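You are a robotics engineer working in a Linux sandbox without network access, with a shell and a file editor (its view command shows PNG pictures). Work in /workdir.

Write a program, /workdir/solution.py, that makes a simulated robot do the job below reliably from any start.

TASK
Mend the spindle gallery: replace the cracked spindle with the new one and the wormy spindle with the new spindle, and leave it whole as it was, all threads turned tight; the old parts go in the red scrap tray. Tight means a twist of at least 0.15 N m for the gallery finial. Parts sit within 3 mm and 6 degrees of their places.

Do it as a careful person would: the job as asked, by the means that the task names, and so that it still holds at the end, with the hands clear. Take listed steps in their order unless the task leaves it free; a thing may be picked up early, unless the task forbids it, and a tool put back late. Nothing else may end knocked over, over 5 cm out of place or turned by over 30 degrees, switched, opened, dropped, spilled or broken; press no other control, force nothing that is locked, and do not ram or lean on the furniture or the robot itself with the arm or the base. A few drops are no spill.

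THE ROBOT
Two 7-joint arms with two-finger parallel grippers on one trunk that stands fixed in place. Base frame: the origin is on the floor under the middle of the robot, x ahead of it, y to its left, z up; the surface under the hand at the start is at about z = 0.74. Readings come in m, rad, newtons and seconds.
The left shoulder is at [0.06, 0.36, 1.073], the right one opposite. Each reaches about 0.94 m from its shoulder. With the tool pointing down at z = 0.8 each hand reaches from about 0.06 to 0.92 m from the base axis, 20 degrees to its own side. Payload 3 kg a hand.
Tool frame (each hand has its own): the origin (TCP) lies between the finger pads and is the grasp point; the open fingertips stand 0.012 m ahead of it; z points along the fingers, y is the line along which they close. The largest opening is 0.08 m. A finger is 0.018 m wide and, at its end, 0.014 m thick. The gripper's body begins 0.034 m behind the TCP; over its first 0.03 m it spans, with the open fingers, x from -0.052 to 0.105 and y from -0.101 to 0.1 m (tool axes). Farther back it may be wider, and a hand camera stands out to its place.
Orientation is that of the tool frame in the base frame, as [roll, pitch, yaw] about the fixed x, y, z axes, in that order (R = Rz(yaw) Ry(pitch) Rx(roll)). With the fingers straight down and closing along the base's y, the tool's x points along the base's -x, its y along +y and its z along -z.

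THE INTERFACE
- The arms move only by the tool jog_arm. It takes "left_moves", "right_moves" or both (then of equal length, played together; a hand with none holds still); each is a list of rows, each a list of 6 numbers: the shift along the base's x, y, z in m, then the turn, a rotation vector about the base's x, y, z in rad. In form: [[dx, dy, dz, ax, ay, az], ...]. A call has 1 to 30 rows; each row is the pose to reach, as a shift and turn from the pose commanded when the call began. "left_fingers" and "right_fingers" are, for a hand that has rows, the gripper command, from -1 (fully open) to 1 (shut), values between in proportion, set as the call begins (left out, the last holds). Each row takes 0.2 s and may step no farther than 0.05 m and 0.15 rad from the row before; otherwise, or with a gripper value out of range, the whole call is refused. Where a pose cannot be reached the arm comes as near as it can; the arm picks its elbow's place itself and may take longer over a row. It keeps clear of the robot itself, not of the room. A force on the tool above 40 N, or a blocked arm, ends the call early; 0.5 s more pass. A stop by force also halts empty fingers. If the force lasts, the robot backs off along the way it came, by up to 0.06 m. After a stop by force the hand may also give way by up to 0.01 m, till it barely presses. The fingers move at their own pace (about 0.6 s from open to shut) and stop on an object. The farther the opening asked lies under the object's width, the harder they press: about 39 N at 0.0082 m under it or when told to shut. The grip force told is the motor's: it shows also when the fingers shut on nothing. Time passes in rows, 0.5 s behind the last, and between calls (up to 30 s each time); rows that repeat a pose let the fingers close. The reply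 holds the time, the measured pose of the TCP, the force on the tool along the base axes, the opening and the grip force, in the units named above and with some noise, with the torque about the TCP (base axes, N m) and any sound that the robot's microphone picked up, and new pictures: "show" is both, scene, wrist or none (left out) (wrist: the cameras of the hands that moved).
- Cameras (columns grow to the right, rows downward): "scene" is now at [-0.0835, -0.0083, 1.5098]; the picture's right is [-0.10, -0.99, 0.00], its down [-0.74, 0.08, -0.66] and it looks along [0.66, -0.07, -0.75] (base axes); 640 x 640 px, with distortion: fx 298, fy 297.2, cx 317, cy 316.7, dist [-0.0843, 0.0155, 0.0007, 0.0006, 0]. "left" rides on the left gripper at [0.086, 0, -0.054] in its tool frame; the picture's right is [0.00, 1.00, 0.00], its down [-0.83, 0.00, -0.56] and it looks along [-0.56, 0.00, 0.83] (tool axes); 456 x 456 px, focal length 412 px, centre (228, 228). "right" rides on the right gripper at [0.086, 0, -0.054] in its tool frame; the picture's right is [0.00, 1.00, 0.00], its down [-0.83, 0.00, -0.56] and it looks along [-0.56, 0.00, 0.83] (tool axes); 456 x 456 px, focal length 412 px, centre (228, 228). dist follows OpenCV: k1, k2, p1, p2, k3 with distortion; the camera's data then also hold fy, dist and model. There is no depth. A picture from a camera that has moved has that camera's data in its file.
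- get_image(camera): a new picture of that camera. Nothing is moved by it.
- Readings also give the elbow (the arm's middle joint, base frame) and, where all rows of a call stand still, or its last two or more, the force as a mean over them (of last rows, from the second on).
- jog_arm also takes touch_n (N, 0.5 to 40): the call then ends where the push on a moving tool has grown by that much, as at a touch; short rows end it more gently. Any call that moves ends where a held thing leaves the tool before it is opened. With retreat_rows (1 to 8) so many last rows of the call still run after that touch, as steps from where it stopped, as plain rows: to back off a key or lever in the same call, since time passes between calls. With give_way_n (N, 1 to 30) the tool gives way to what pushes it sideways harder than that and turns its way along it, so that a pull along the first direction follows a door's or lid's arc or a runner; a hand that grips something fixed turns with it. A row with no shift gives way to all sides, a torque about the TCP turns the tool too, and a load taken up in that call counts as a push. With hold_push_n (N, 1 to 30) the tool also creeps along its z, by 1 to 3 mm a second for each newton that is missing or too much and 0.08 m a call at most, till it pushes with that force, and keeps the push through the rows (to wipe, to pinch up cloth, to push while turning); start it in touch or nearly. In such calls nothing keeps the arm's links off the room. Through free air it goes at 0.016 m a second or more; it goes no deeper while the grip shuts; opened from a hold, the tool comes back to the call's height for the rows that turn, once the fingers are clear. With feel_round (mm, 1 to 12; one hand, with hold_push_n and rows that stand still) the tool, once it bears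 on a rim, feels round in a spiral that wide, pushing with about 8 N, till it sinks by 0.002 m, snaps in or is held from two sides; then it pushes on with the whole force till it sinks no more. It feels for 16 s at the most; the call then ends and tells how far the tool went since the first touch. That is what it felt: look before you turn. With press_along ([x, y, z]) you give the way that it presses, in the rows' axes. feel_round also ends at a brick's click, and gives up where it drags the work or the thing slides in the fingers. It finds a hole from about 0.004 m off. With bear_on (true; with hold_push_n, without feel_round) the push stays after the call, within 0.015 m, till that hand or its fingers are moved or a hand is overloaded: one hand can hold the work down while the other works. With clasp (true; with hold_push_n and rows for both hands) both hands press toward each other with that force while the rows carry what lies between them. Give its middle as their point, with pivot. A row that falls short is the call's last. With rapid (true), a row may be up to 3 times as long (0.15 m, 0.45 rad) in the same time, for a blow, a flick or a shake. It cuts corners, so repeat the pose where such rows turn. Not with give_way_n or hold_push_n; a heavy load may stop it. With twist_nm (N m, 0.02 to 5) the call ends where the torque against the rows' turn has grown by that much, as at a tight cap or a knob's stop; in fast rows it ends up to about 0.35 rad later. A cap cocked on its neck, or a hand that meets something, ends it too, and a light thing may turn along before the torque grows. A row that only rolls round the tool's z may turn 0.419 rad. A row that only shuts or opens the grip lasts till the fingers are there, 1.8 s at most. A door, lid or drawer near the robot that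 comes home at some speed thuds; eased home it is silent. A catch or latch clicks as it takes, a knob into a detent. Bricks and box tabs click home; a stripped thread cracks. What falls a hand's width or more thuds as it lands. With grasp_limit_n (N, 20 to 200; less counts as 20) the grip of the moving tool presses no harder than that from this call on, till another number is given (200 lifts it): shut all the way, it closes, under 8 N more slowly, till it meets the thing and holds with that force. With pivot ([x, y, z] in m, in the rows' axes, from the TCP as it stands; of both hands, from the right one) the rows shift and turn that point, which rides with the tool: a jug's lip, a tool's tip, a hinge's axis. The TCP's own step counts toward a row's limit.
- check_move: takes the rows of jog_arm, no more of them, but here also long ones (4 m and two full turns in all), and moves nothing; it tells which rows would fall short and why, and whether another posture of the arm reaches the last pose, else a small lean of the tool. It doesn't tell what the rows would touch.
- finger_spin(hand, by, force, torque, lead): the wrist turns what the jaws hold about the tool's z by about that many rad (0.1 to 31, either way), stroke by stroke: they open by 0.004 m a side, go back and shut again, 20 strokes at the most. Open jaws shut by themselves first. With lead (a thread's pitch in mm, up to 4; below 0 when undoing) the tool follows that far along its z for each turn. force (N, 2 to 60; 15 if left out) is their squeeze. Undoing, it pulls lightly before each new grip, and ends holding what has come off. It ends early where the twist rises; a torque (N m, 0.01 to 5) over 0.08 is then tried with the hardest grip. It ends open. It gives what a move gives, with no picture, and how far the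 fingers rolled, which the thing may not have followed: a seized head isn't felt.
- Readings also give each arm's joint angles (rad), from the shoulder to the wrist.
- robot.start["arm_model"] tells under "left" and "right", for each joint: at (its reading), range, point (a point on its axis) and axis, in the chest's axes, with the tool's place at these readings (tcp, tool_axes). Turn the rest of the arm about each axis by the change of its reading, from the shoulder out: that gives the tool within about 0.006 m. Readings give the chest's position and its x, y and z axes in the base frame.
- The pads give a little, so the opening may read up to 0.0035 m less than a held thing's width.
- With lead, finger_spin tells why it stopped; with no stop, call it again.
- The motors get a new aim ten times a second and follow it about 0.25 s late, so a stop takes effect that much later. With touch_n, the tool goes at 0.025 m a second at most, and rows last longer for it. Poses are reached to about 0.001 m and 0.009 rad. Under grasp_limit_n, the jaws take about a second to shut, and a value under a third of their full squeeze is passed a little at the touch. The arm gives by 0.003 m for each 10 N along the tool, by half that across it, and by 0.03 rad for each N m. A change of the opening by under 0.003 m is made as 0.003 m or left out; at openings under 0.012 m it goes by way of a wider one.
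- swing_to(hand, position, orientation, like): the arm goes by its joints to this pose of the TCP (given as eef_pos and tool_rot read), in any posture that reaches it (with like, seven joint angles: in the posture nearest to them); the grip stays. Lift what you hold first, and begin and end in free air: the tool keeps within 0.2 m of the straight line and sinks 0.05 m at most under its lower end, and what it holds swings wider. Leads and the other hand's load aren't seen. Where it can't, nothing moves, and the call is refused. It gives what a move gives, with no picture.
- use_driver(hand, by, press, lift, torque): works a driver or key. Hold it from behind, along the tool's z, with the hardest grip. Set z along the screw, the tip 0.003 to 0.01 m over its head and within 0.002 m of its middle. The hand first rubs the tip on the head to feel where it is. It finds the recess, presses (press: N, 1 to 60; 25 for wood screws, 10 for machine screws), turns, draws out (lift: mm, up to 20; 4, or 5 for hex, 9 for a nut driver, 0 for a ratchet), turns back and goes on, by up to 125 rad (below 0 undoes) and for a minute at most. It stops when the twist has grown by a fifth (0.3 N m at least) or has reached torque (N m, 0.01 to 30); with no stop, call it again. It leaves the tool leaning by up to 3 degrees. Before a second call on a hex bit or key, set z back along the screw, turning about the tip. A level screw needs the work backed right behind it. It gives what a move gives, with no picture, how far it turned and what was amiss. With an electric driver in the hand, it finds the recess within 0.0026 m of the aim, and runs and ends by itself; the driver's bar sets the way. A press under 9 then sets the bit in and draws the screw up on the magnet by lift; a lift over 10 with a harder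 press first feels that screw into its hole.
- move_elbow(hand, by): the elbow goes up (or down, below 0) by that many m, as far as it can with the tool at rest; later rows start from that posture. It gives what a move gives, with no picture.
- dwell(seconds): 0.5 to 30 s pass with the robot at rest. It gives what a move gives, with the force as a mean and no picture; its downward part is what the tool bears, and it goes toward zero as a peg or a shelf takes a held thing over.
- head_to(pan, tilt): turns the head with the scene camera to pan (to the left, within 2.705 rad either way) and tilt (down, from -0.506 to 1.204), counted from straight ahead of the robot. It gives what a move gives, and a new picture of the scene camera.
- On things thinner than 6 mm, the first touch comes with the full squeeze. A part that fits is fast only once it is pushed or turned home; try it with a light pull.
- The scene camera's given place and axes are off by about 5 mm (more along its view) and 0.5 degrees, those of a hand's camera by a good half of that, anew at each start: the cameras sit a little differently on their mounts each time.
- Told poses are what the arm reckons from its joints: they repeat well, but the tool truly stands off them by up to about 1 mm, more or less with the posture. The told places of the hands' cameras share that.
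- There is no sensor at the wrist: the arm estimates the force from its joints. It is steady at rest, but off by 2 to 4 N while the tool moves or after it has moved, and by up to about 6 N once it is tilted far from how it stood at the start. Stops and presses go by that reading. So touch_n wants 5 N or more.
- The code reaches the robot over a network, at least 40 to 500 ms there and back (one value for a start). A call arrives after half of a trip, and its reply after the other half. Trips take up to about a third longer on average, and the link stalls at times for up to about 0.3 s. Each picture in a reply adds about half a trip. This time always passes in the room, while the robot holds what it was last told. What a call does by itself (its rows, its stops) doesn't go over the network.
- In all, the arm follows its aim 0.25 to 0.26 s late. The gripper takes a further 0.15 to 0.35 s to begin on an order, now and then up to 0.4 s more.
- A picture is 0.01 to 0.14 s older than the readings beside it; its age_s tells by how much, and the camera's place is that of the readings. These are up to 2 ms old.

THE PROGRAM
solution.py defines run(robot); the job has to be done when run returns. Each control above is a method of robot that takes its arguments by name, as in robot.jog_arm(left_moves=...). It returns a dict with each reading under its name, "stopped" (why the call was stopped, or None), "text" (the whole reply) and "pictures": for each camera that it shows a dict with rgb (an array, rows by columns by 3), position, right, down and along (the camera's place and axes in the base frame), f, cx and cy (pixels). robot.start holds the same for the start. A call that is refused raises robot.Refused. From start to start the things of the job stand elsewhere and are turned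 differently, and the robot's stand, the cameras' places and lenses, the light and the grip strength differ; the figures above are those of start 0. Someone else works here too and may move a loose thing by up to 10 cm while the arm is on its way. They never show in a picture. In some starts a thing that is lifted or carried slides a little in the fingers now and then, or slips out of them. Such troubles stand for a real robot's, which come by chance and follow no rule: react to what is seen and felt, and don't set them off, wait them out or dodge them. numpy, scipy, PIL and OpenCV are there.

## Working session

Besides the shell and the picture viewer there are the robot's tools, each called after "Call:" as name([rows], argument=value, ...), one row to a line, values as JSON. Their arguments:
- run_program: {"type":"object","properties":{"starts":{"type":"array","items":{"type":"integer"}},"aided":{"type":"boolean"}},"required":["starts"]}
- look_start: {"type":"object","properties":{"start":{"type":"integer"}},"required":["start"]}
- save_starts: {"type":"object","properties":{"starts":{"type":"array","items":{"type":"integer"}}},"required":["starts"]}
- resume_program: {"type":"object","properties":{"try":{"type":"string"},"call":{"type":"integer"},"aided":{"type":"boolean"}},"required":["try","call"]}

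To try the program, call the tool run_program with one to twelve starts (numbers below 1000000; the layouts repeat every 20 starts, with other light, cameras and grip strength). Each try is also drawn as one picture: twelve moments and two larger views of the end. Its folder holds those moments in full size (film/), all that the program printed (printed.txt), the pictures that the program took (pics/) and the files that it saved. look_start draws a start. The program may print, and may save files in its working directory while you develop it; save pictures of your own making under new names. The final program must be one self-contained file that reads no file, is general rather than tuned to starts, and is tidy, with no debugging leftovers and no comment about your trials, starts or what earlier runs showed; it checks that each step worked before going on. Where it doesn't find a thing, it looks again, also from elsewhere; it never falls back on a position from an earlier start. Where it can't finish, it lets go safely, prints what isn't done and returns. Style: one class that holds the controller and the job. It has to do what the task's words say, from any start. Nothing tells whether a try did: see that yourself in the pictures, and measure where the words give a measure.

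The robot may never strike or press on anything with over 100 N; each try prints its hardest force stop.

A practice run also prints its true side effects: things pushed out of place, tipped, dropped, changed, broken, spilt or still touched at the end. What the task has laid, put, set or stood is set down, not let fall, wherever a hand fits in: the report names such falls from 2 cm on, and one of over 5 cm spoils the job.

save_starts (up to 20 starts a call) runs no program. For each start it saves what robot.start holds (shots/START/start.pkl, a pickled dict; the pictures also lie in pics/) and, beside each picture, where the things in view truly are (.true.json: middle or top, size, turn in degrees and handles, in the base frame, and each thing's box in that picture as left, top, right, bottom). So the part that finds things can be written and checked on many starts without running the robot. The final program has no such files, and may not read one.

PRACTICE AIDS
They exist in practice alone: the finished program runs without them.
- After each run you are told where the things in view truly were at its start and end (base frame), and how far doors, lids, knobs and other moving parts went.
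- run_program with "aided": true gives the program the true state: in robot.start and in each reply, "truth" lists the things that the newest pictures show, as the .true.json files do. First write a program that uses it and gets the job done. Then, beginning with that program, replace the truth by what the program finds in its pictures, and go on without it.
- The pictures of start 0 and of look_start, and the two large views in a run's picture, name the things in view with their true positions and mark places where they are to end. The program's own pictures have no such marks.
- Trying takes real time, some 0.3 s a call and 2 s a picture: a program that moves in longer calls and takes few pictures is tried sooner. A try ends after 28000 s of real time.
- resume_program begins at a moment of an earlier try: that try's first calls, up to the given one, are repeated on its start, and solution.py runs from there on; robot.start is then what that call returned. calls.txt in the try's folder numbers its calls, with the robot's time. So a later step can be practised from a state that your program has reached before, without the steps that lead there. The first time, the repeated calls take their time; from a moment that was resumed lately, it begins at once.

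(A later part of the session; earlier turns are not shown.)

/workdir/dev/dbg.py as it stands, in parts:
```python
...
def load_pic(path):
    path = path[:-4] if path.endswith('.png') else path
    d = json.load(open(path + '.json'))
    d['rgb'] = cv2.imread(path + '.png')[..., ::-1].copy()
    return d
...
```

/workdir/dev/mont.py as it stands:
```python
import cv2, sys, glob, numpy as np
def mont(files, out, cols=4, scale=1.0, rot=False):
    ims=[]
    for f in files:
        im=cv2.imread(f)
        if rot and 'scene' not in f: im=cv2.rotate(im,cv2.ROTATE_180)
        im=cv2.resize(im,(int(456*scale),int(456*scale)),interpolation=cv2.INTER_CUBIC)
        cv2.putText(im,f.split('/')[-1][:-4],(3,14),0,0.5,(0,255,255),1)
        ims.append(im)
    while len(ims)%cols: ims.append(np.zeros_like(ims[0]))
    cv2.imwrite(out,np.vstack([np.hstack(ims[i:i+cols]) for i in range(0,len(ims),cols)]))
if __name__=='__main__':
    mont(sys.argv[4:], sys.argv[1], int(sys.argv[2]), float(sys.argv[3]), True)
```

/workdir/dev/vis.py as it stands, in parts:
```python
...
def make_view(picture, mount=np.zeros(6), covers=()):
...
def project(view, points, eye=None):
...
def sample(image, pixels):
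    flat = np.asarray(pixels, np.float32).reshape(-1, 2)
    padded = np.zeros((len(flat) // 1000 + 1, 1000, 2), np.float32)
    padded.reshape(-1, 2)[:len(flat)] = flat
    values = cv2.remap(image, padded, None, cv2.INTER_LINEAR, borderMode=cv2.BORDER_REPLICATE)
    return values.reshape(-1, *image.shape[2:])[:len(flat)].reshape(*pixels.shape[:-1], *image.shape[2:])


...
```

Call:
run_program(starts=[22,24,25,28,29,32,34,35,36,38], aided=true)

```text
start 22: the program ran to its end; ended at 63 s after 27 calls; force stops 0; side effects: none; picture: runs/011_start22/film.png
truly, at the start (base frame, m): spindle middle [0.565, 0.085, 0.808], turned -90.0 degrees; spindle middle [0.72, -0.053, 0.818], turned -90.0 degrees; spindle middle [0.565, 0.025, 0.808], turned -90.0 degrees; spindle middle [0.72, -0.207, 0.818], turned -90.0 degrees; top rail middle [0.72, -0.105, 0.869], turned -90.0 degrees; gallery finial middle [0.72, -0.105, 0.891], turned -90.0 degrees; cracked spindle middle [0.72, -0.003, 0.818], turned -90.0 degrees; wormy spindle middle [0.72, -0.157, 0.818], turned -90.0 degrees; scrap tray top [0.558, -0.151, 0.744], turned 167.0 degrees; red tape gun middle [0.664, 0.334, 0.769], turned 10.0 degrees; red scrap tray middle [0.558, -0.151, 0.757], turned 167.0 degrees; gallery base middle [0.72, -0.105, 0.817], turned -90.0 degrees
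truly, at the end (base frame, m): spindle middle [0.565, 0.085, 0.808], turned -90.0 degrees; spindle middle [0.72, -0.053, 0.818], turned -90.0 degrees; spindle middle [0.565, 0.025, 0.808], turned -90.0 degrees; spindle middle [0.72, -0.207, 0.818], turned -90.0 degrees; top rail middle [0.72, -0.105, 0.869], turned -90.0 degrees; gallery finial middle [0.72, -0.105, 0.891], turned -90.0 degrees; cracked spindle middle [0.72, -0.003, 0.818], turned -90.0 degrees; wormy spindle middle [0.72, -0.157, 0.818], turned -90.0 degrees; scrap tray top [0.558, -0.151, 0.744], turned 167.0 degrees; brown carton right bottom flap middle [0.542, 0.555, 0.745], turned to -0.0 degrees (shut 90.0, open 0.0); brown carton back bottom flap middle [0.538, 0.585, 0.751], turned to 0.0 degrees (shut 90.0, open 0.0); red tape gun middle [0.664, 0.334, 0.769], turned 10.0 degrees; brown carton back wall middle [0.63, 0.585, 0.751], turned to 178.0 degrees (shut 90.0, open 0.0)
truly, parts that move: brown carton right bottom flap turns from 90 (shut) to 0 (open) degrees: -0 at the start, -0 to -0 on the way, -0 at the end; brown carton back bottom flap turns from 90 (shut) to 0 (open) degrees: 0 at the start, 0 to 0 on the way, 0 at the end; brown carton back wall turns from 90 (shut) to 0 (open) degrees: 178 at the start, 178 to 178 on the way, 178 at the end

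start 24: the program ran to its end; ended at 60 s after 27 calls; force stops 0; side effects: none; picture: runs/011_start24/film.png
truly, at the start (base frame, m): spindle middle [0.465, 0.235, 0.808], turned -90.0 degrees; spindle middle [0.62, 0.097, 0.818], turned -90.0 degrees; spindle middle [0.465, 0.175, 0.808], turned -90.0 degrees; spindle middle [0.62, -0.057, 0.818], turned -90.0 degrees; top rail middle [0.62, 0.045, 0.869], turned -90.0 degrees; gallery finial middle [0.62, 0.045, 0.891], turned -90.0 degrees; cracked spindle middle [0.62, 0.147, 0.818], turned -90.0 degrees; wormy spindle middle [0.62, -0.007, 0.818], turned -90.0 degrees; scrap tray top [0.47, -0.081, 0.744], turned -86.0 degrees; red scrap tray middle [0.47, -0.081, 0.757], turned -86.0 degrees; gallery base middle [0.62, 0.045, 0.817], turned -90.0 degrees; red tape gun middle [0.564, 0.484, 0.769], turned 10.0 degrees
truly, at the end (base frame, m): spindle middle [0.465, 0.235, 0.808], turned -90.0 degrees; spindle middle [0.62, 0.097, 0.818], turned -90.0 degrees; spindle middle [0.465, 0.175, 0.808], turned -90.0 degrees; spindle middle [0.62, -0.057, 0.818], turned -90.0 degrees; top rail middle [0.62, 0.045, 0.869], turned -90.0 degrees; gallery finial middle [0.62, 0.045, 0.891], turned -90.0 degrees; cracked spindle middle [0.62, 0.147, 0.818], turned -90.0 degrees; wormy spindle middle [0.62, -0.007, 0.818], turned -90.0 degrees; scrap tray top [0.47, -0.081, 0.744], turned -86.0 degrees; red tape gun middle [0.564, 0.484, 0.769], turned 10.0 degrees

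start 25: the program ran to its end; ended at 57 s after 27 calls; force stops 0; side effects: none; picture: runs/011_start25/film.png
truly, at the start (base frame, m): spindle middle [0.615, 0.135, 0.808], turned -90.0 degrees; spindle middle [0.77, -0.003, 0.818], turned -90.0 degrees; spindle middle [0.615, 0.075, 0.808], turned -90.0 degrees; spindle middle [0.77, -0.157, 0.818], turned -90.0 degrees; top rail middle [0.77, -0.055, 0.869], turned -90.0 degrees; gallery finial middle [0.77, -0.055, 0.891], turned -90.0 degrees; cracked spindle middle [0.77, 0.047, 0.818], turned -90.0 degrees; wormy spindle middle [0.77, -0.107, 0.818], turned -90.0 degrees; scrap tray top [0.629, -0.16, 0.744], turned 94.0 degrees; red scrap tray middle [0.629, -0.16, 0.757], turned 94.0 degrees; red tape gun middle [0.714, 0.384, 0.769], turned 10.0 degrees; gallery base middle [0.77, -0.055, 0.817], turned -90.0 degrees
truly, at the end (base frame, m): spindle middle [0.615, 0.135, 0.808], turned -90.0 degrees; spindle middle [0.77, -0.003, 0.818], turned -90.0 degrees; spindle middle [0.615, 0.075, 0.808], turned -90.0 degrees; spindle middle [0.77, -0.157, 0.818], turned -90.0 degrees; top rail middle [0.77, -0.055, 0.869], turned -90.0 degrees; gallery finial middle [0.77, -0.055, 0.891], turned -90.0 degrees; cracked spindle middle [0.77, 0.047, 0.818], turned -90.0 degrees; wormy spindle middle [0.77, -0.107, 0.818], turned -90.0 degrees; scrap tray top [0.629, -0.16, 0.744], turned 94.0 degrees; brown carton right bottom flap middle [0.592, 0.605, 0.745], turned to -0.0 degrees (shut 90.0, open 0.0); brown carton back bottom flap middle [0.588, 0.635, 0.751], turned to 0.0 degrees (shut 90.0, open 0.0)
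truly, parts that move: brown carton right bottom flap turns from 90 (shut) to 0 (open) degrees: -0 at the start, -0 to -0 on the way, -0 at the end; brown carton back bottom flap turns from 90 (shut) to 0 (open) degrees: 0 at the start, 0 to 0 on the way, 0 at the end

start 28: the program ran to its end; ended at 58 s after 27 calls; force stops 0; side effects: none; picture: runs/011_start28/film.png
truly, at the start (base frame, m): spindle middle [0.465, 0.135, 0.808], turned -90.0 degrees; spindle middle [0.62, -0.003, 0.818], turned -90.0 degrees; spindle middle [0.465, 0.075, 0.808], turned -90.0 degrees; spindle middle [0.62, -0.157, 0.818], turned -90.0 degrees; top rail middle [0.62, -0.055, 0.869], turned -90.0 degrees; gallery finial middle [0.62, -0.055, 0.891], turned -90.0 degrees; cracked spindle middle [0.62, 0.047, 0.818], turned -90.0 degrees; wormy spindle middle [0.62, -0.107, 0.818], turned -90.0 degrees; scrap tray top [0.451, -0.178, 0.744], turned -84.0 degrees; gallery base middle [0.62, -0.055, 0.817], turned -90.0 degrees; red scrap tray middle [0.451, -0.178, 0.757], turned -84.0 degrees; spindle gallery leaflet middle [0.869, -0.079, 0.873], turned -86.0 degrees; red tape gun middle [0.564, 0.384, 0.769], turned 10.0 degrees
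truly, at the end (base frame, m): spindle middle [0.465, 0.135, 0.808], turned -90.0 degrees; spindle middle [0.62, -0.003, 0.818], turned -90.0 degrees; spindle middle [0.465, 0.075, 0.808], turned -90.0 degrees; spindle middle [0.62, -0.157, 0.818], turned -90.0 degrees; top rail middle [0.62, -0.055, 0.869], turned -90.0 degrees; gallery finial middle [0.62, -0.055, 0.891], turned -90.0 degrees; cracked spindle middle [0.62, 0.047, 0.818], turned -90.0 degrees; wormy spindle middle [0.62, -0.107, 0.818], turned -90.0 degrees; scrap tray top [0.451, -0.178, 0.744], turned -84.0 degrees; red tape gun middle [0.564, 0.384, 0.769], turned 10.0 degrees; brown carton right bottom flap middle [0.442, 0.605, 0.745], turned to -0.0 degrees (shut 90.0, open 0.0); brown carton back bottom flap middle [0.438, 0.635, 0.751], turned to 0.0 degrees (shut 90.0, open 0.0); red scrap tray middle [0.451, -0.178, 0.757], turned -84.0 degrees; brown carton back wall middle [0.53, 0.635, 0.751], turned to 178.0 degrees (shut 90.0, open 0.0)
truly, parts that move: brown carton right bottom flap turns from 90 (shut) to 0 (open) degrees: -0 at the start, -0 to -0 on the way, -0 at the end; brown carton back bottom flap turns from 90 (shut) to 0 (open) degrees: 0 at the start, 0 to 0 on the way, 0 at the end; brown carton back wall turns from 90 (shut) to 0 (open) degrees: 178 at the start, 178 to 178 on the way, 178 at the end

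start 29: the program ran to its end; ended at 75 s after 27 calls; force stops 0; side effects: none; picture: runs/011_start29/film.png
truly, at the start (base frame, m): spindle middle [0.565, 0.135, 0.808], turned -90.0 degrees; spindle middle [0.72, -0.003, 0.818], turned -90.0 degrees; spindle middle [0.565, 0.075, 0.808], turned -90.0 degrees; spindle middle [0.72, -0.157, 0.818], turned -90.0 degrees; top rail middle [0.72, -0.055, 0.869], turned -90.0 degrees; gallery finial middle [0.72, -0.055, 0.891], turned -90.0 degrees; cracked spindle middle [0.72, 0.047, 0.818], turned -90.0 degrees; wormy spindle middle [0.72, -0.107, 0.818], turned -90.0 degrees; scrap tray top [0.579, -0.225, 0.744], turned -79.0 degrees; red scrap tray middle [0.579, -0.225, 0.757], turned -79.0 degrees; gallery base middle [0.72, -0.055, 0.817], turned -90.0 degrees; red tape gun middle [0.664, 0.384, 0.769], turned 10.0 degrees
truly, at the end (base frame, m): spindle middle [0.565, 0.135, 0.808], turned -90.0 degrees; spindle middle [0.72, -0.003, 0.818], turned -90.0 degrees; spindle middle [0.565, 0.075, 0.808], turned -90.0 degrees; spindle middle [0.72, -0.157, 0.818], turned -90.0 degrees; top rail middle [0.72, -0.055, 0.869], turned -90.0 degrees; gallery finial middle [0.72, -0.055, 0.891], turned -90.0 degrees; cracked spindle middle [0.72, 0.047, 0.818], turned -90.0 degrees; wormy spindle middle [0.72, -0.107, 0.818], turned -90.0 degrees; scrap tray top [0.579, -0.225, 0.744], turned -79.0 degrees; brown carton right bottom flap middle [0.543, 0.605, 0.745], turned to -0.0 degrees (shut 90.0, open 0.0); red tape gun middle [0.664, 0.384, 0.769], turned 10.0 degrees; red scrap tray middle [0.579, -0.225, 0.757], turned -79.0 degrees; brown carton back bottom flap middle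 [0.539, 0.635, 0.751], turned to 0.0 degrees (shut 90.0, open 0.0)
truly, parts that move: brown carton right bottom flap turns from 90 (shut) to 0 (open) degrees: -0 at the start, -0 to -0 on the way, -0 at the end; brown carton back bottom flap turns from 90 (shut) to 0 (open) degrees: 0 at the start, 0 to 0 on the way, 0 at the end

start 32: the program ran to its end; ended at 67 s after 27 calls; force stops 0; side effects: none; picture: runs/011_start32/film.png
truly, at the start (base frame, m): spindle middle [0.515, 0.085, 0.808], turned -90.0 degrees; spindle middle [0.67, -0.053, 0.818], turned -90.0 degrees; spindle middle [0.515, 0.025, 0.808], turned -90.0 degrees; spindle middle [0.67, -0.207, 0.818], turned -90.0 degrees; top rail middle [0.67, -0.105, 0.869], turned -90.0 degrees; gallery finial middle [0.67, -0.105, 0.891], turned -90.0 degrees; cracked spindle middle [0.67, -0.003, 0.818], turned -90.0 degrees; wormy spindle middle [0.67, -0.157, 0.818], turned -90.0 degrees; scrap tray top [0.504, -0.268, 0.744], turned -74.0 degrees; red tape gun middle [0.614, 0.334, 0.769], turned 10.0 degrees; red scrap tray middle [0.504, -0.268, 0.757], turned -74.0 degrees; gallery base middle [0.67, -0.105, 0.817], turned -90.0 degrees
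truly, at the end (base frame, m): spindle middle [0.515, 0.085, 0.808], turned -90.0 degrees; spindle middle [0.67, -0.053, 0.818], turned -90.0 degrees; spindle middle [0.515, 0.025, 0.808], turned -90.0 degrees; spindle middle [0.67, -0.207, 0.818], turned -90.0 degrees; top rail middle [0.67, -0.105, 0.869], turned -90.0 degrees; gallery finial middle [0.67, -0.105, 0.891], turned -90.0 degrees; cracked spindle middle [0.67, -0.003, 0.818], turned -90.0 degrees; wormy spindle middle [0.67, -0.157, 0.818], turned -90.0 degrees; scrap tray top [0.504, -0.268, 0.744], turned -74.0 degrees; red scrap tray middle [0.504, -0.268, 0.757], turned -74.0 degrees; brown carton back bottom flap middle [0.488, 0.585, 0.751], turned to 0.0 degrees (shut 90.0, open 0.0); red tape gun middle [0.614, 0.334, 0.769], turned 10.0 degrees; brown carton back wall middle [0.58, 0.585, 0.751], turned to 178.0 degrees (shut 90.0, open 0.0)
truly, parts that move: brown carton right bottom flap turns from 90 (shut) to 0 (open) degrees: -0 at the start, -0 to -0 on the way, -0 at the end; brown carton back bottom flap turns from 90 (shut) to 0 (open) degrees: 0 at the start, 0 to 0 on the way, 0 at the end; brown carton back wall turns from 90 (shut) to 0 (open) degrees: 178 at the start, 178 to 178 on the way, 178 at the end

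start 34: the program ran to its end; ended at 61 s after 27 calls; force stops 0; side effects: none; picture: runs/011_start34/film.png
truly, at the start (base frame, m): spindle middle [0.515, 0.235, 0.808], turned -90.0 degrees; spindle middle [0.67, 0.097, 0.818], turned -90.0 degrees; spindle middle [0.515, 0.175, 0.808], turned -90.0 degrees; spindle middle [0.67, -0.057, 0.818], turned -90.0 degrees; top rail middle [0.67, 0.045, 0.869], turned -90.0 degrees; gallery finial middle [0.67, 0.045, 0.891], turned -90.0 degrees; cracked spindle middle [0.67, 0.147, 0.818], turned -90.0 degrees; wormy spindle middle [0.67, -0.007, 0.818], turned -90.0 degrees; scrap tray top [0.497, -0.13, 0.744], turned -86.0 degrees; red tape gun middle [0.614, 0.484, 0.769], turned 10.0 degrees; red scrap tray middle [0.497, -0.13, 0.757], turned -86.0 degrees; gallery base middle [0.67, 0.045, 0.817], turned -90.0 degrees
truly, at the end (base frame, m): spindle middle [0.515, 0.235, 0.808], turned -90.0 degrees; spindle middle [0.67, 0.097, 0.818], turned -90.0 degrees; spindle middle [0.515, 0.175, 0.808], turned -90.0 degrees; spindle middle [0.67, -0.057, 0.818], turned -90.0 degrees; top rail middle [0.67, 0.045, 0.869], turned -90.0 degrees; gallery finial middle [0.67, 0.045, 0.891], turned -90.0 degrees; cracked spindle middle [0.67, 0.147, 0.818], turned -90.0 degrees; wormy spindle middle [0.67, -0.007, 0.818], turned -90.0 degrees; scrap tray top [0.497, -0.13, 0.744], turned -86.0 degrees; red tape gun middle [0.614, 0.484, 0.769], turned 10.0 degrees

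start 35: the program ran to its end; ended at 65 s after 27 calls; force stops 0; side effects: none; picture: runs/011_start35/film.png
truly, at the start (base frame, m): spindle middle [0.565, 0.135, 0.808], turned -90.0 degrees; spindle middle [0.72, -0.003, 0.818], turned -90.0 degrees; spindle middle [0.565, 0.075, 0.808], turned -90.0 degrees; spindle middle [0.72, -0.157, 0.818], turned -90.0 degrees; top rail middle [0.72, -0.055, 0.869], turned -90.0 degrees; gallery finial middle [0.72, -0.055, 0.891], turned -90.0 degrees; cracked spindle middle [0.72, 0.047, 0.818], turned -90.0 degrees; wormy spindle middle [0.72, -0.107, 0.818], turned -90.0 degrees; scrap tray top [0.558, -0.238, 0.744], turned -90.0 degrees; red scrap tray middle [0.558, -0.238, 0.757], turned -90.0 degrees; gallery base middle [0.72, -0.055, 0.817], turned -90.0 degrees; red tape gun middle [0.664, 0.384, 0.769], turned 10.0 degrees
truly, at the end (base frame, m): spindle middle [0.565, 0.135, 0.808], turned -90.0 degrees; spindle middle [0.72, -0.003, 0.818], turned -90.0 degrees; spindle middle [0.565, 0.075, 0.808], turned -90.0 degrees; spindle middle [0.72, -0.157, 0.818], turned -90.0 degrees; top rail middle [0.72, -0.055, 0.869], turned -90.0 degrees; gallery finial middle [0.72, -0.055, 0.891], turned -90.0 degrees; cracked spindle middle [0.72, 0.047, 0.818], turned -90.0 degrees; wormy spindle middle [0.72, -0.107, 0.818], turned -90.0 degrees; scrap tray top [0.558, -0.238, 0.744], turned -90.0 degrees; red scrap tray middle [0.558, -0.238, 0.757], turned -90.0 degrees; brown carton right bottom flap middle [0.543, 0.605, 0.745], turned to -0.0 degrees (shut 90.0, open 0.0); red tape gun middle [0.664, 0.384, 0.769], turned 10.0 degrees; brown carton back bottom flap middle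 [0.539, 0.635, 0.751], turned to 0.0 degrees (shut 90.0, open 0.0)
truly, parts that move: brown carton right bottom flap turns from 90 (shut) to 0 (open) degrees: -0 at the start, -0 to -0 on the way, -0 at the end; brown carton back bottom flap turns from 90 (shut) to 0 (open) degrees: 0 at the start, 0 to 0 on the way, 0 at the end

start 36: the program ran to its end; ended at 71 s after 27 calls; force stops 0; side effects: none; picture: runs/011_start36/film.png
truly, at the start (base frame, m): spindle middle [0.515, 0.135, 0.808], turned -90.0 degrees; spindle middle [0.67, -0.003, 0.818], turned -90.0 degrees; spindle middle [0.515, 0.075, 0.808], turned -90.0 degrees; spindle middle [0.67, -0.157, 0.818], turned -90.0 degrees; top rail middle [0.67, -0.055, 0.869], turned -90.0 degrees; gallery finial middle [0.67, -0.055, 0.891], turned -90.0 degrees; cracked spindle middle [0.67, 0.047, 0.818], turned -90.0 degrees; wormy spindle middle [0.67, -0.107, 0.818], turned -90.0 degrees; scrap tray top [0.51, -0.176, 0.744], turned -90.0 degrees; red scrap tray middle [0.51, -0.176, 0.757], turned -90.0 degrees; gallery base middle [0.67, -0.055, 0.817], turned -90.0 degrees; red tape gun middle [0.614, 0.384, 0.769], turned 10.0 degrees
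truly, at the end (base frame, m): spindle middle [0.515, 0.135, 0.808], turned -90.0 degrees; spindle middle [0.67, -0.003, 0.818], turned -90.0 degrees; spindle middle [0.515, 0.075, 0.808], turned -90.0 degrees; spindle middle [0.67, -0.157, 0.818], turned -90.0 degrees; top rail middle [0.67, -0.055, 0.869], turned -90.0 degrees; gallery finial middle [0.67, -0.055, 0.891], turned -90.0 degrees; cracked spindle middle [0.67, 0.047, 0.818], turned -90.0 degrees; wormy spindle middle [0.67, -0.107, 0.818], turned -90.0 degrees; scrap tray top [0.51, -0.176, 0.744], turned -90.0 degrees; red tape gun middle [0.614, 0.384, 0.769], turned 10.0 degrees; brown carton back bottom flap middle [0.488, 0.635, 0.751], turned to 0.0 degrees (shut 90.0, open 0.0); red scrap tray middle [0.51, -0.176, 0.757], turned -90.0 degrees; brown carton back wall middle [0.58, 0.635, 0.751], turned to 178.0 degrees (shut 90.0, open 0.0)
truly, parts that move: brown carton right bottom flap turns from 90 (shut) to 0 (open) degrees: -0 at the start, -0 to -0 on the way, -0 at the end; brown carton back bottom flap turns from 90 (shut) to 0 (open) degrees: 0 at the start, 0 to 0 on the way, 0 at the end; brown carton back wall turns from 90 (shut) to 0 (open) degrees: 178 at the start, 178 to 178 on the way, 178 at the end

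start 38: the program ran to its end; ended at 69 s after 27 calls; force stops 0; side effects: none; picture: runs/011_start38/film.png
truly, at the start (base frame, m): spindle middle [0.515, 0.135, 0.808], turned -90.0 degrees; spindle middle [0.67, -0.003, 0.818], turned -90.0 degrees; spindle middle [0.515, 0.075, 0.808], turned -90.0 degrees; spindle middle [0.67, -0.157, 0.818], turned -90.0 degrees; top rail middle [0.67, -0.055, 0.869], turned -90.0 degrees; gallery finial middle [0.67, -0.055, 0.891], turned -90.0 degrees; cracked spindle middle [0.67, 0.047, 0.818], turned -90.0 degrees; wormy spindle middle [0.67, -0.107, 0.818], turned -90.0 degrees; scrap tray top [0.501, -0.204, 0.744], turned -83.0 degrees; red scrap tray middle [0.501, -0.204, 0.757], turned -83.0 degrees; red tape gun middle [0.614, 0.384, 0.769], turned 10.0 degrees; gallery base middle [0.67, -0.055, 0.817], turned -90.0 degrees
truly, at the end (base frame, m): spindle middle [0.515, 0.135, 0.808], turned -90.0 degrees; spindle middle [0.67, -0.003, 0.818], turned -90.0 degrees; spindle middle [0.515, 0.075, 0.808], turned -90.0 degrees; spindle middle [0.67, -0.157, 0.818], turned -90.0 degrees; top rail middle [0.67, -0.055, 0.869], turned -90.0 degrees; gallery finial middle [0.67, -0.055, 0.891], turned -90.0 degrees; cracked spindle middle [0.67, 0.047, 0.818], turned -90.0 degrees; wormy spindle middle [0.67, -0.107, 0.818], turned -90.0 degrees; scrap tray top [0.501, -0.204, 0.744], turned -83.0 degrees; red tape gun middle [0.614, 0.384, 0.769], turned 10.0 degrees; brown carton right bottom flap middle [0.492, 0.605, 0.745], turned to -0.0 degrees (shut 90.0, open 0.0); red scrap tray middle [0.501, -0.204, 0.757], turned -83.0 degrees; brown carton back bottom flap middle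 [0.488, 0.635, 0.751], turned to 0.0 degrees (shut 90.0, open 0.0); brown carton back wall middle [0.58, 0.635, 0.751], turned to 178.0 degrees (shut 90.0, open 0.0)
truly, parts that move: brown carton right bottom flap turns from 90 (shut) to 0 (open) degrees: -0 at the start, -0 to -0 on the way, -0 at the end; brown carton back bottom flap turns from 90 (shut) to 0 (open) degrees: 0 at the start, 0 to 0 on the way, 0 at the end; brown carton right wall turns from 90 (shut) to 0 (open) degrees: 2 at the start, 2 to 2 on the way, 2 at the end; brown carton back wall turns from 90 (shut) to 0 (open) degrees: 178 at the start, 178 to 178 on the way, 178 at the end
```

```bash
cd /workdir; ls runs/*_start25 runs/*_start25/pics | tr '\n' ' '; cat runs/*_start25/log.txt runs/*_start24/log.txt
```

```text
runs/011_start25: calls.txt film film.png log.txt pics printed.txt solution.py truth.json  runs/011_start25/pics: 000_left.json 000_left.png 000_right.json 000_right.png 000_scene.json 000_scene.png 003_scene.json 003_scene.png 004_left.json 004_left.png 005_left.json 005_left.png 007_left.json 007_left.png 008_left.json 008_left.png 010_left.json 010_left.png 011_left.json 011_left.png 012_left.json 012_left.png 014_left.json 014_left.png 015_left.json 015_left.png 016_left.json 016_left.png 017_left.json 017_left.png 019_left.json 019_left.png 020_left.json 020_left.png 024_right.json 024_right.png 026_right.json 026_right.png 027_right.json 027_right.png 029_right.json 029_right.png 030_right.json 030_right.png 031_right.json 031_right.png 033_right.json 033_right.png 034_right.json 034_right.png left [0.42 0.41 1.1 ] rows 5 dt 1.6 err 0.0007 0.003 [-0.023, -0.607, -0.103, 2.574, -0.061, 1.173, -0.084] None
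right [ 0.42 -0.41  1.1 ] rows 6 dt 1.7 err 0.0011 0.006 [0.009, -0.611, -0.133, 2.574, -0.077, 1.171, -0.07] None
left [ 0.565 -0.055  1.088] rows 11 dt 2.7 err 0.0011 0.008 [0.314, 0.253, 0.449, 1.759, -0.295, 1.026, 0.883] None
left [7.740e-01 1.000e-03 1.032e+00] rows 9 dt 2.3 err 0.0273 0.142 [0.307, 1.094, 0.326, 0.469, 0.042, 1.637, 1.342] None
left [0.716 0.011 1.038] rows 12 dt 3.0 err 0.0018 0.006 [0.229, 0.716, 0.41, 1.159, -0.279, 1.318, -0.087] None
left [0.64  0.022 0.933] rows 7 dt 2.2 err 0.0007 0.004 [0.496, 0.41, 0.024, 2.007, -0.742, 0.37, 1.169] None
left [ 0.64  -0.132  0.933] rows 4 dt 1.4 err 0.0003 0.003 [0.672, 0.661, 0.08, 1.574, -0.667, 0.628, 1.22] None
left [0.494 0.105 0.959] rows 7 dt 2.0 err 0.0006 0.010 [0.412, -0.044, 0.12, 2.531, -0.36, 0.41, 0.843] None
left [0.615 0.135 0.93 ] rows 3 dt 1.7 err 0.0005 0.008 [0.387, 0.25, -0.068, 2.272, -0.997, 0.185, 1.276] None
left [0.615 0.075 0.93 ] rows 2 dt 1.2 err 0.0002 0.005 [0.461, 0.305, -0.024, 2.178, -0.962, 0.267, 1.33] None
left [0.77  0.047 0.95 ] rows 4 dt 1.5 err 0.0003 0.006 [0.328, 0.648, 0.106, 1.606, -0.653, 0.449, 0.929] None
left [ 0.77  -0.107  0.95 ] rows 4 dt 1.4 err 0.0011 0.007 [0.553, 0.935, 0.11, 1.091, -0.606, 0.738, 0.976] None
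left [ 0.629 -0.12   0.97 ] rows 6 dt 1.9 err 0.0016 0.012 [0.494, 0.745, 0.302, 1.257, -0.215, 1.162, 1.299] None
left [ 0.629 -0.12   0.95 ] rows 9 dt 2.4 err 0.0014 0.007 [0.321, 0.632, 0.384, 1.648, 0.398, 0.614, 1.881] None
left [ 0.629 -0.12   0.83 ] rows 3 dt 1.3 err 0.0006 0.004 [0.319, 0.855, 0.407, 1.616, 0.377, 0.436, 1.796] None
left [ 0.629 -0.12   0.99 ] rows 4 dt 1.4 err 0.0005 0.004 [0.318, 0.576, 0.386, 1.628, 0.382, 0.681, 1.92] None
left [0.42 0.41 1.1 ] rows 13 dt 3.2 err 0.0008 0.008 [-0.19, -0.599, 0.045, 2.567, 0.033, 1.18, -0.168] None
right [ 0.565 -0.055  1.088] rows 9 dt 2.3 err 0.0012 0.006 [0.234, 0.035, 0.342, 2.03, -0.155, 0.92, 0.66] None
right [ 0.774 -0.111  1.032] rows 9 dt 2.4 err 0.0013 0.007 [0.136, 0.913, 0.211, 0.799, 0.215, 1.555, 1.264] None
right [ 0.716 -0.121  1.038] rows 13 dt 3.2 err 0.0015 0.007 [0.077, 0.52, 0.351, 1.459, -0.19, 1.196, -0.25] None
right [0.64  0.022 0.933] rows 7 dt 2.0 err 0.0008 0.008 [0.593, 0.469, -0.009, 1.911, -0.691, 0.417, 1.18] None
right [ 0.64  -0.132  0.933] rows 4 dt 1.4 err 0.0014 0.002 [0.407, 0.293, -0.075, 2.211, -0.717, 0.215, 1.011] None
right [ 0.77  -0.055  0.96 ] rows 4 dt 2.2 err 0.0009 0.004 [0.286, 0.883, 0.208, 1.023, -0.171, 1.253, 0.473] None
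right [ 0.575 -0.025  1.026] rows 5 dt 2.4 err 0.0009 0.003 [0.262, 0.419, 0.319, 1.6, 0.035, 1.398, 0.564] None
right [ 0.77  -0.605  0.98 ] rows 14 dt 4.1 err 0.0021 0.005 [-0.494, 0.763, 0.251, 1.187, -0.183, 1.216, -1.819] None
right [ 0.42 -0.41  1.1 ] rows 12 dt 3.0 err 0.0015 0.012 [-0.48, -0.635, 0.298, 2.574, 0.192, 1.185, -0.298] None
left [0.42 0.41 1.1 ] rows 3 dt 1.2 err 0.0004 0.004 [-0.04, -0.604, -0.089, 2.573, -0.051, 1.171, -0.094] None
right [ 0.42 -0.41  1.1 ] rows 7 dt 2.7 err 0.0006 0.004 [0.075, -0.609, -0.187, 2.567, -0.113, 1.18, -0.031] None
left [0.415 0.045 1.088] rows 9 dt 2.6 err 0.0003 0.004 [0.182, -0.361, 0.552, 2.398, 0.068, 0.906, 0.679] None
left [0.624 0.101 1.032] rows 9 dt 2.4 err 0.0015 0.004 [-0.012, 0.325, 0.379, 1.773, 0.293, 1.169, 1.227] None
left [0.566 0.111 1.038] rows 13 dt 3.2 err 0.0013 0.006 [-0.037, 0.093, 0.504, 2.058, -0.052, 1.002, -0.211] None
left [0.49  0.122 0.933] rows 7 dt 2.1 err 0.0006 0.004 [-0.138, -0.009, 0.574, 2.583, -1.087, 0.225, 1.47] None
left [ 0.49  -0.032  0.933] rows 4 dt 1.4 err 0.0011 0.005 [0.031, 0.288, 0.745, 2.239, -1.114, 0.579, 1.655] None
left [0.344 0.205 0.959] rows 7 dt 2.6 err 0.0010 0.007 [0.909, -0.7, -0.522, 3.035, -0.852, 0.621, 1.124] None
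left [0.465 0.235 0.93 ] rows 3 dt 1.7 err 0.0013 0.003 [0.651, -0.161, -0.522, 2.737, -1.587, 0.141, 1.663] None
left [0.465 0.175 0.93 ] rows 2 dt 1.0 err 0.0011 0.008 [0.733, -0.112, -0.417, 2.69, -1.475, 0.209, 1.726] None
left [0.62  0.147 0.95 ] rows 4 dt 1.4 err 0.0010 0.010 [0.614, 0.215, -0.309, 2.311, -0.733, 0.143, 1.028] None
left [ 0.62  -0.007  0.95 ] rows 4 dt 1.4 err 0.0009 0.005 [0.794, 0.38, -0.223, 2.026, -0.689, 0.358, 1.21] None
left [ 0.47  -0.041  0.97 ] rows 6 dt 1.8 err 0.0005 0.002 [0.759, 0.192, 0.016, 2.094, -0.005, 0.855, 1.279] None
left [ 0.47  -0.041  0.95 ] rows 9 dt 2.4 err 0.0008 0.010 [0.654, 0.152, 0.098, 2.302, 0.941, 0.464, 1.515] None
left [ 0.47  -0.041  0.83 ] rows 3 dt 1.3 err 0.0011 0.004 [0.646, 0.44, 0.138, 2.208, 1.278, 0.347, 1.131] None
left [ 0.47  -0.041  0.99 ] rows 4 dt 1.4 err 0.0009 0.005 [0.695, 0.077, 0.037, 2.293, 0.834, 0.548, 1.62] None
left [0.42 0.41 1.1 ] rows 12 dt 3.2 err 0.0010 0.007 [0.34, -0.656, -0.414, 2.559, -0.265, 1.215, 0.099] None
right [0.415 0.045 1.088] rows 11 dt 3.5 err 0.0020 0.004 [0.314, -0.131, 0.56, 2.19, -0.108, 0.935, 0.932] None
right [ 0.624 -0.011  1.032] rows 9 dt 3.2 err 0.0008 0.001 [0.145, 0.436, 0.37, 1.627, 0.269, 1.154, 1.37] None
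right [ 0.566 -0.021  1.038] rows 13 dt 3.2 err 0.0007 0.004 [0.105, 0.243, 0.525, 1.878, -0.136, 1.059, -0.019] None
right [0.49  0.122 0.933] rows 7 dt 2.0 err 0.0011 0.004 [0.635, 0.382, 0.26, 2.012, -0.913, 0.611, 1.592] None
right [ 0.49  -0.032  0.933] rows 4 dt 1.6 err 0.0014 0.006 [0.476, 0.11, 0.157, 2.417, -1.014, 0.356, 1.548] None
right [0.62  0.045 0.96 ] rows 4 dt 1.4 err 0.0007 0.012 [0.356, 0.576, 0.333, 1.569, -0.209, 1.042, 0.742] None
right [0.425 0.075 1.026] rows 5 dt 1.6 err 0.0013 0.011 [0.354, 0.241, 0.485, 1.88, 0.112, 1.246, 0.799] None
right [ 0.62  -0.505  0.98 ] rows 14 dt 4.2 err 0.0015 0.004 [-0.262, 0.192, 0.01, 2.07, -0.005, 0.876, -1.82] None
right [ 0.42 -0.41  1.1 ] rows 12 dt 3.8 err 0.0009 0.002 [-0.356, -0.609, 0.19, 2.566, 0.117, 1.178, -0.246] None
```

```bash
cd /workdir && for d in runs/011_*; do echo $d; awk '{for(i=1;i<=NF;i++) if($i=="err"){ if($(i+1)>0.003||$(i+2)>0.02||$(i-1)>5) print NR": "$0}}' $d/log.txt; done; sed -n 14,16p runs/011_start32/log.txt;  python3 dev/mont.py pics/m.png 5 0.72 $(ls runs/011_start38/pics/*left.png | tail -n +2 | head -12) $(ls runs/011_start38/pics/*right.png | tail -n +2)
```

```text
runs/011_start22
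runs/011_start24
runs/011_start25
4: left [7.740e-01 1.000e-03 1.032e+00] rows 9 dt 2.3 err 0.0273 0.142 [0.307, 1.094, 0.326, 0.469, 0.042, 1.637, 1.342] None
runs/011_start28
runs/011_start29
runs/011_start32
runs/011_start34
runs/011_start35
runs/011_start36
runs/011_start38
left [ 0.504 -0.228  0.95 ] rows 9 dt 2.8 err 0.0007 0.008 [0.614, 0.569, 0.323, 1.759, 0.438, 0.443, 2.068] None
left [ 0.504 -0.228  0.83 ] rows 3 dt 1.5 err 0.0003 0.005 [0.723, 0.787, 0.23, 1.691, 0.66, 0.316, 1.824] None
left [ 0.504 -0.228  0.99 ] rows 4 dt 1.9 err 0.0007 0.006 [0.787, 0.49, 0.122, 1.735, 0.553, 0.552, 2.035] None
```

View /workdir/pics/m.png

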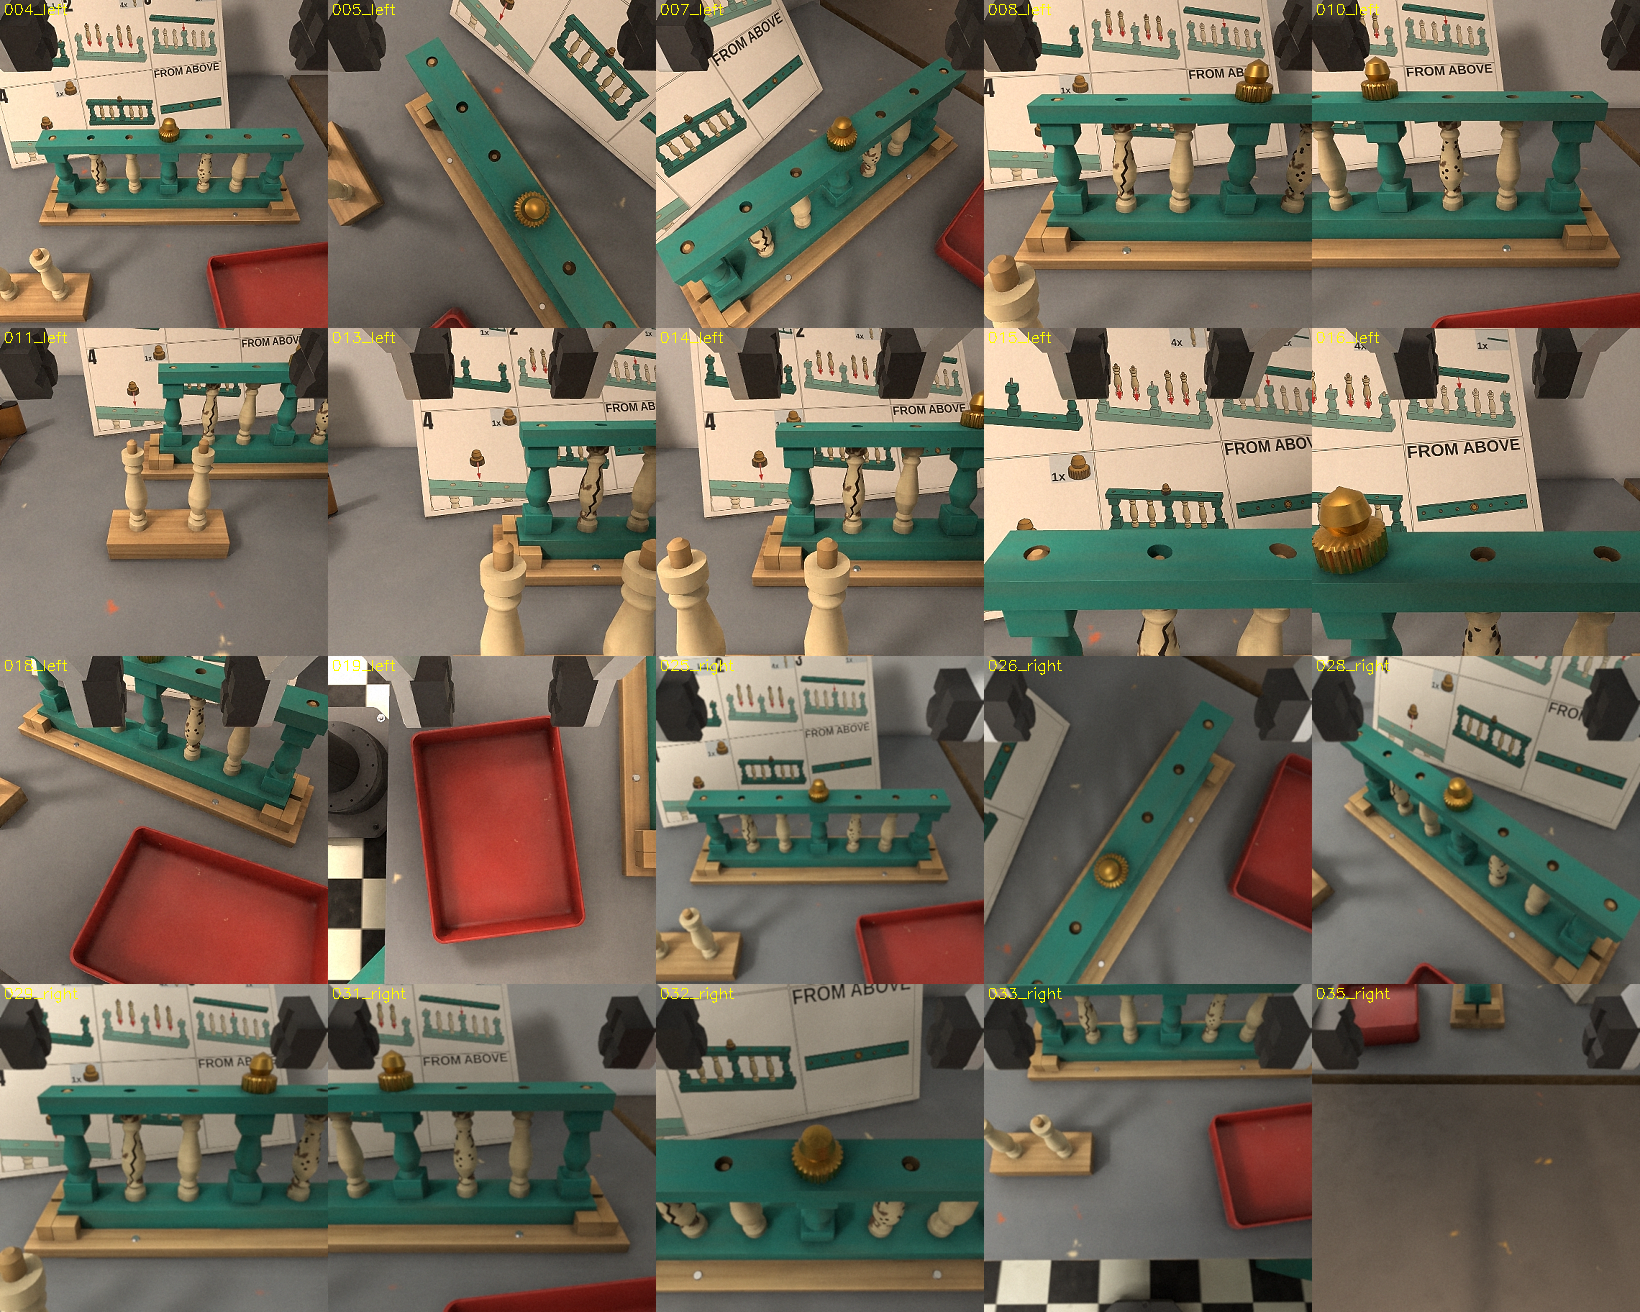

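```bash
cd /workdir && cat > dev/data.py <<'EOF'
import sys; sys.path.insert(0,'dev')
import json, glob, numpy as np
from dbg import *
def things(d):
    if 'shots' in d: return json.load(open(d+'/pics/000_scene.true.json'))['things']
    return json.load(open(d+'/truth.json'))
def truth(d):
    t={o['name']:o for o in things(d) if 'centre' in o}
    g=t['gallery base']['centre'] if 'gallery base' in t else t['top rail']['centre']
    return np.array([g[0],g[1],0.752]), t.get('red scrap tray')
SURVEY=sorted(glob.glob('runs/011_*'))
SHOTS=[f'shots/{i}' for i in range(20)]
EOF
cat > dev/t5.py <<'EOF'
exec(open('dev/data.py').read())
from vis import *
np.set_printoptions(precision=2, suppress=True, linewidth=200)
rows={}
for d in SURVEY+SHOTS:
    G,tr=truth(d)
    fs=[sorted(glob.glob(d+'/pics/*scene.png'))[-1]]
    if 'runs' in d: fs+=[sorted(glob.glob(d+'/pics/*%s.png'%h))[1] for h in ('left','right')]
    for f in fs:
        v=make_view(load_pic(f))
        L=np.log(cv2.GaussianBlur(v.rgb,(0,0),0.8)+8)
        uv=np.stack([L[...,0]-L[...,1],L[...,1]-L[...,2]],-1)
        flat=uv.reshape(-1,2); grey=np.median(flat[np.abs(flat).max(1)<0.2],0)
        P=dict(rail=[[0,y,0.124] for y in (-.13,-.077,-.026,.026,.077,.13)],base=[[-.022,y,0.011] for y in (-.13,-.077,-.026,.026,.077,.13)],board=[[-.04,y,0.0] for y in (-.13,-.026,.026,.13)],
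               stand=[[-.172,y,0.012] for y in (.11,.16,.16)],spindle=[[-.155,y,0.05] for y in (.13,.13,.19)],finial=[[0,0,.135]],table=[[-.09,y,-.012] for y in (0.05,.07,.25)],
               tray=[np.array(tr['centre'])-G+[x,y,-0.012] for x in (-.02,.02) for y in (-.04,.04)])
        for k,p in P.items():
            px=project(v,G+np.array(p)); 
            rows.setdefault((k,'scene' in f),[]).append(np.r_[np.median(sample(uv,px),0)-grey, np.median(sample(v.rgb,px).mean(1))])
        rows.setdefault(('grey','scene' in f),[]).append(np.r_[grey,0])
for k in sorted(rows): print(k, *np.percentile(rows[k],[0,10,50,90,100],axis=0).T)
EOF
python3 dev/t5.py
```

```text
('base', False) [-0.76 -0.74 -0.7  -0.67 -0.65] [0.06 0.08 0.1  0.12 0.13] [40.31 44.45 55.03 66.88 68.87]
('base', True) [-0.76 -0.71 -0.44  0.04  0.15] [0.07 0.08 0.15 0.24 0.3 ] [ 37.09  43.11  51.56  81.68 117.76]
('board', False) [0.14 0.17 0.19 0.2  0.21] [0.25 0.27 0.3  0.33 0.33] [ 81.4   87.71 117.09 137.18 166.69]
('board', True) [0.08 0.11 0.16 0.2  0.23] [0.12 0.18 0.27 0.31 0.34] [ 43.75  58.38  79.94 101.84 160.85]
('finial', False) [0.25 0.26 0.32 0.39 0.46] [0.76 0.77 0.87 1.11 1.36] [38.39 46.94 64.64 81.81 95.19]
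('finial', True) [-0.54 -0.14  0.12  0.25  0.34] [0.1  0.24 0.55 0.72 1.04] [ 35.16  48.44  66.68  98.54 180.36]
('grey', False) [-0.02  0.01  0.03  0.05  0.09] [0.02 0.05 0.07 0.09 0.1 ] [0. 0. 0. 0. 0.]
('grey', True) [-0.04 -0.03  0.02  0.05  0.1 ] [-0.03  0.01  0.05  0.08  0.09] [0. 0. 0. 0. 0.]
('rail', False) [-0.82 -0.8  -0.76 -0.73 -0.7 ] [0.04 0.05 0.06 0.08 0.09] [ 62.71  74.4   90.28 108.63 144.23]
('rail', True) [-0.78 -0.77 -0.68 -0.5  -0.2 ] [0.02 0.06 0.08 0.1  0.16] [ 56.33  65.39  80.57  95.02 232.09]
('spindle', False) [0.07 0.08 0.1  0.14 0.15] [0.18 0.21 0.24 0.27 0.28] [ 75.68  98.84 134.73 173.97 208.86]
('spindle', True) [-0.04  0.04  0.09  0.12  0.18] [0.06 0.12 0.21 0.26 0.29] [ 69.07  85.16 113.58 133.2  243.99]
('stand', False) [0.15 0.17 0.21 0.22 0.24] [0.25 0.28 0.34 0.36 0.36] [ 88.85  97.54 125.49 155.72 170.74]
('stand', True) [0.18 0.19 0.21 0.22 0.23] [0.26 0.3  0.33 0.36 0.39] [ 43.57  63.25  93.6  113.27 190.19]
('table', False) [-0.08 -0.04 -0.01 -0.01 -0.01] [-0.09 -0.06 -0.03 -0.02 -0.01] [ 65.78  67.85  97.12 121.97 142.42]
('table', True) [-0.05 -0.04 -0.02 -0.    0.27] [-0.06 -0.04 -0.01  0.    0.02] [ 51.62  71.63  83.72 104.5  175.16]
('tray', False) [0.72 0.77 0.83 0.87 0.96] [0.   0.02 0.06 0.08 0.09] [ 49.71  55.59  74.58  95.01 109.99]
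('tray', True) [0.83 0.86 0.91 0.96 1.04] [0.06 0.07 0.09 0.11 0.12] [ 36.52  50.35  61.18  75.36 111.68]
```

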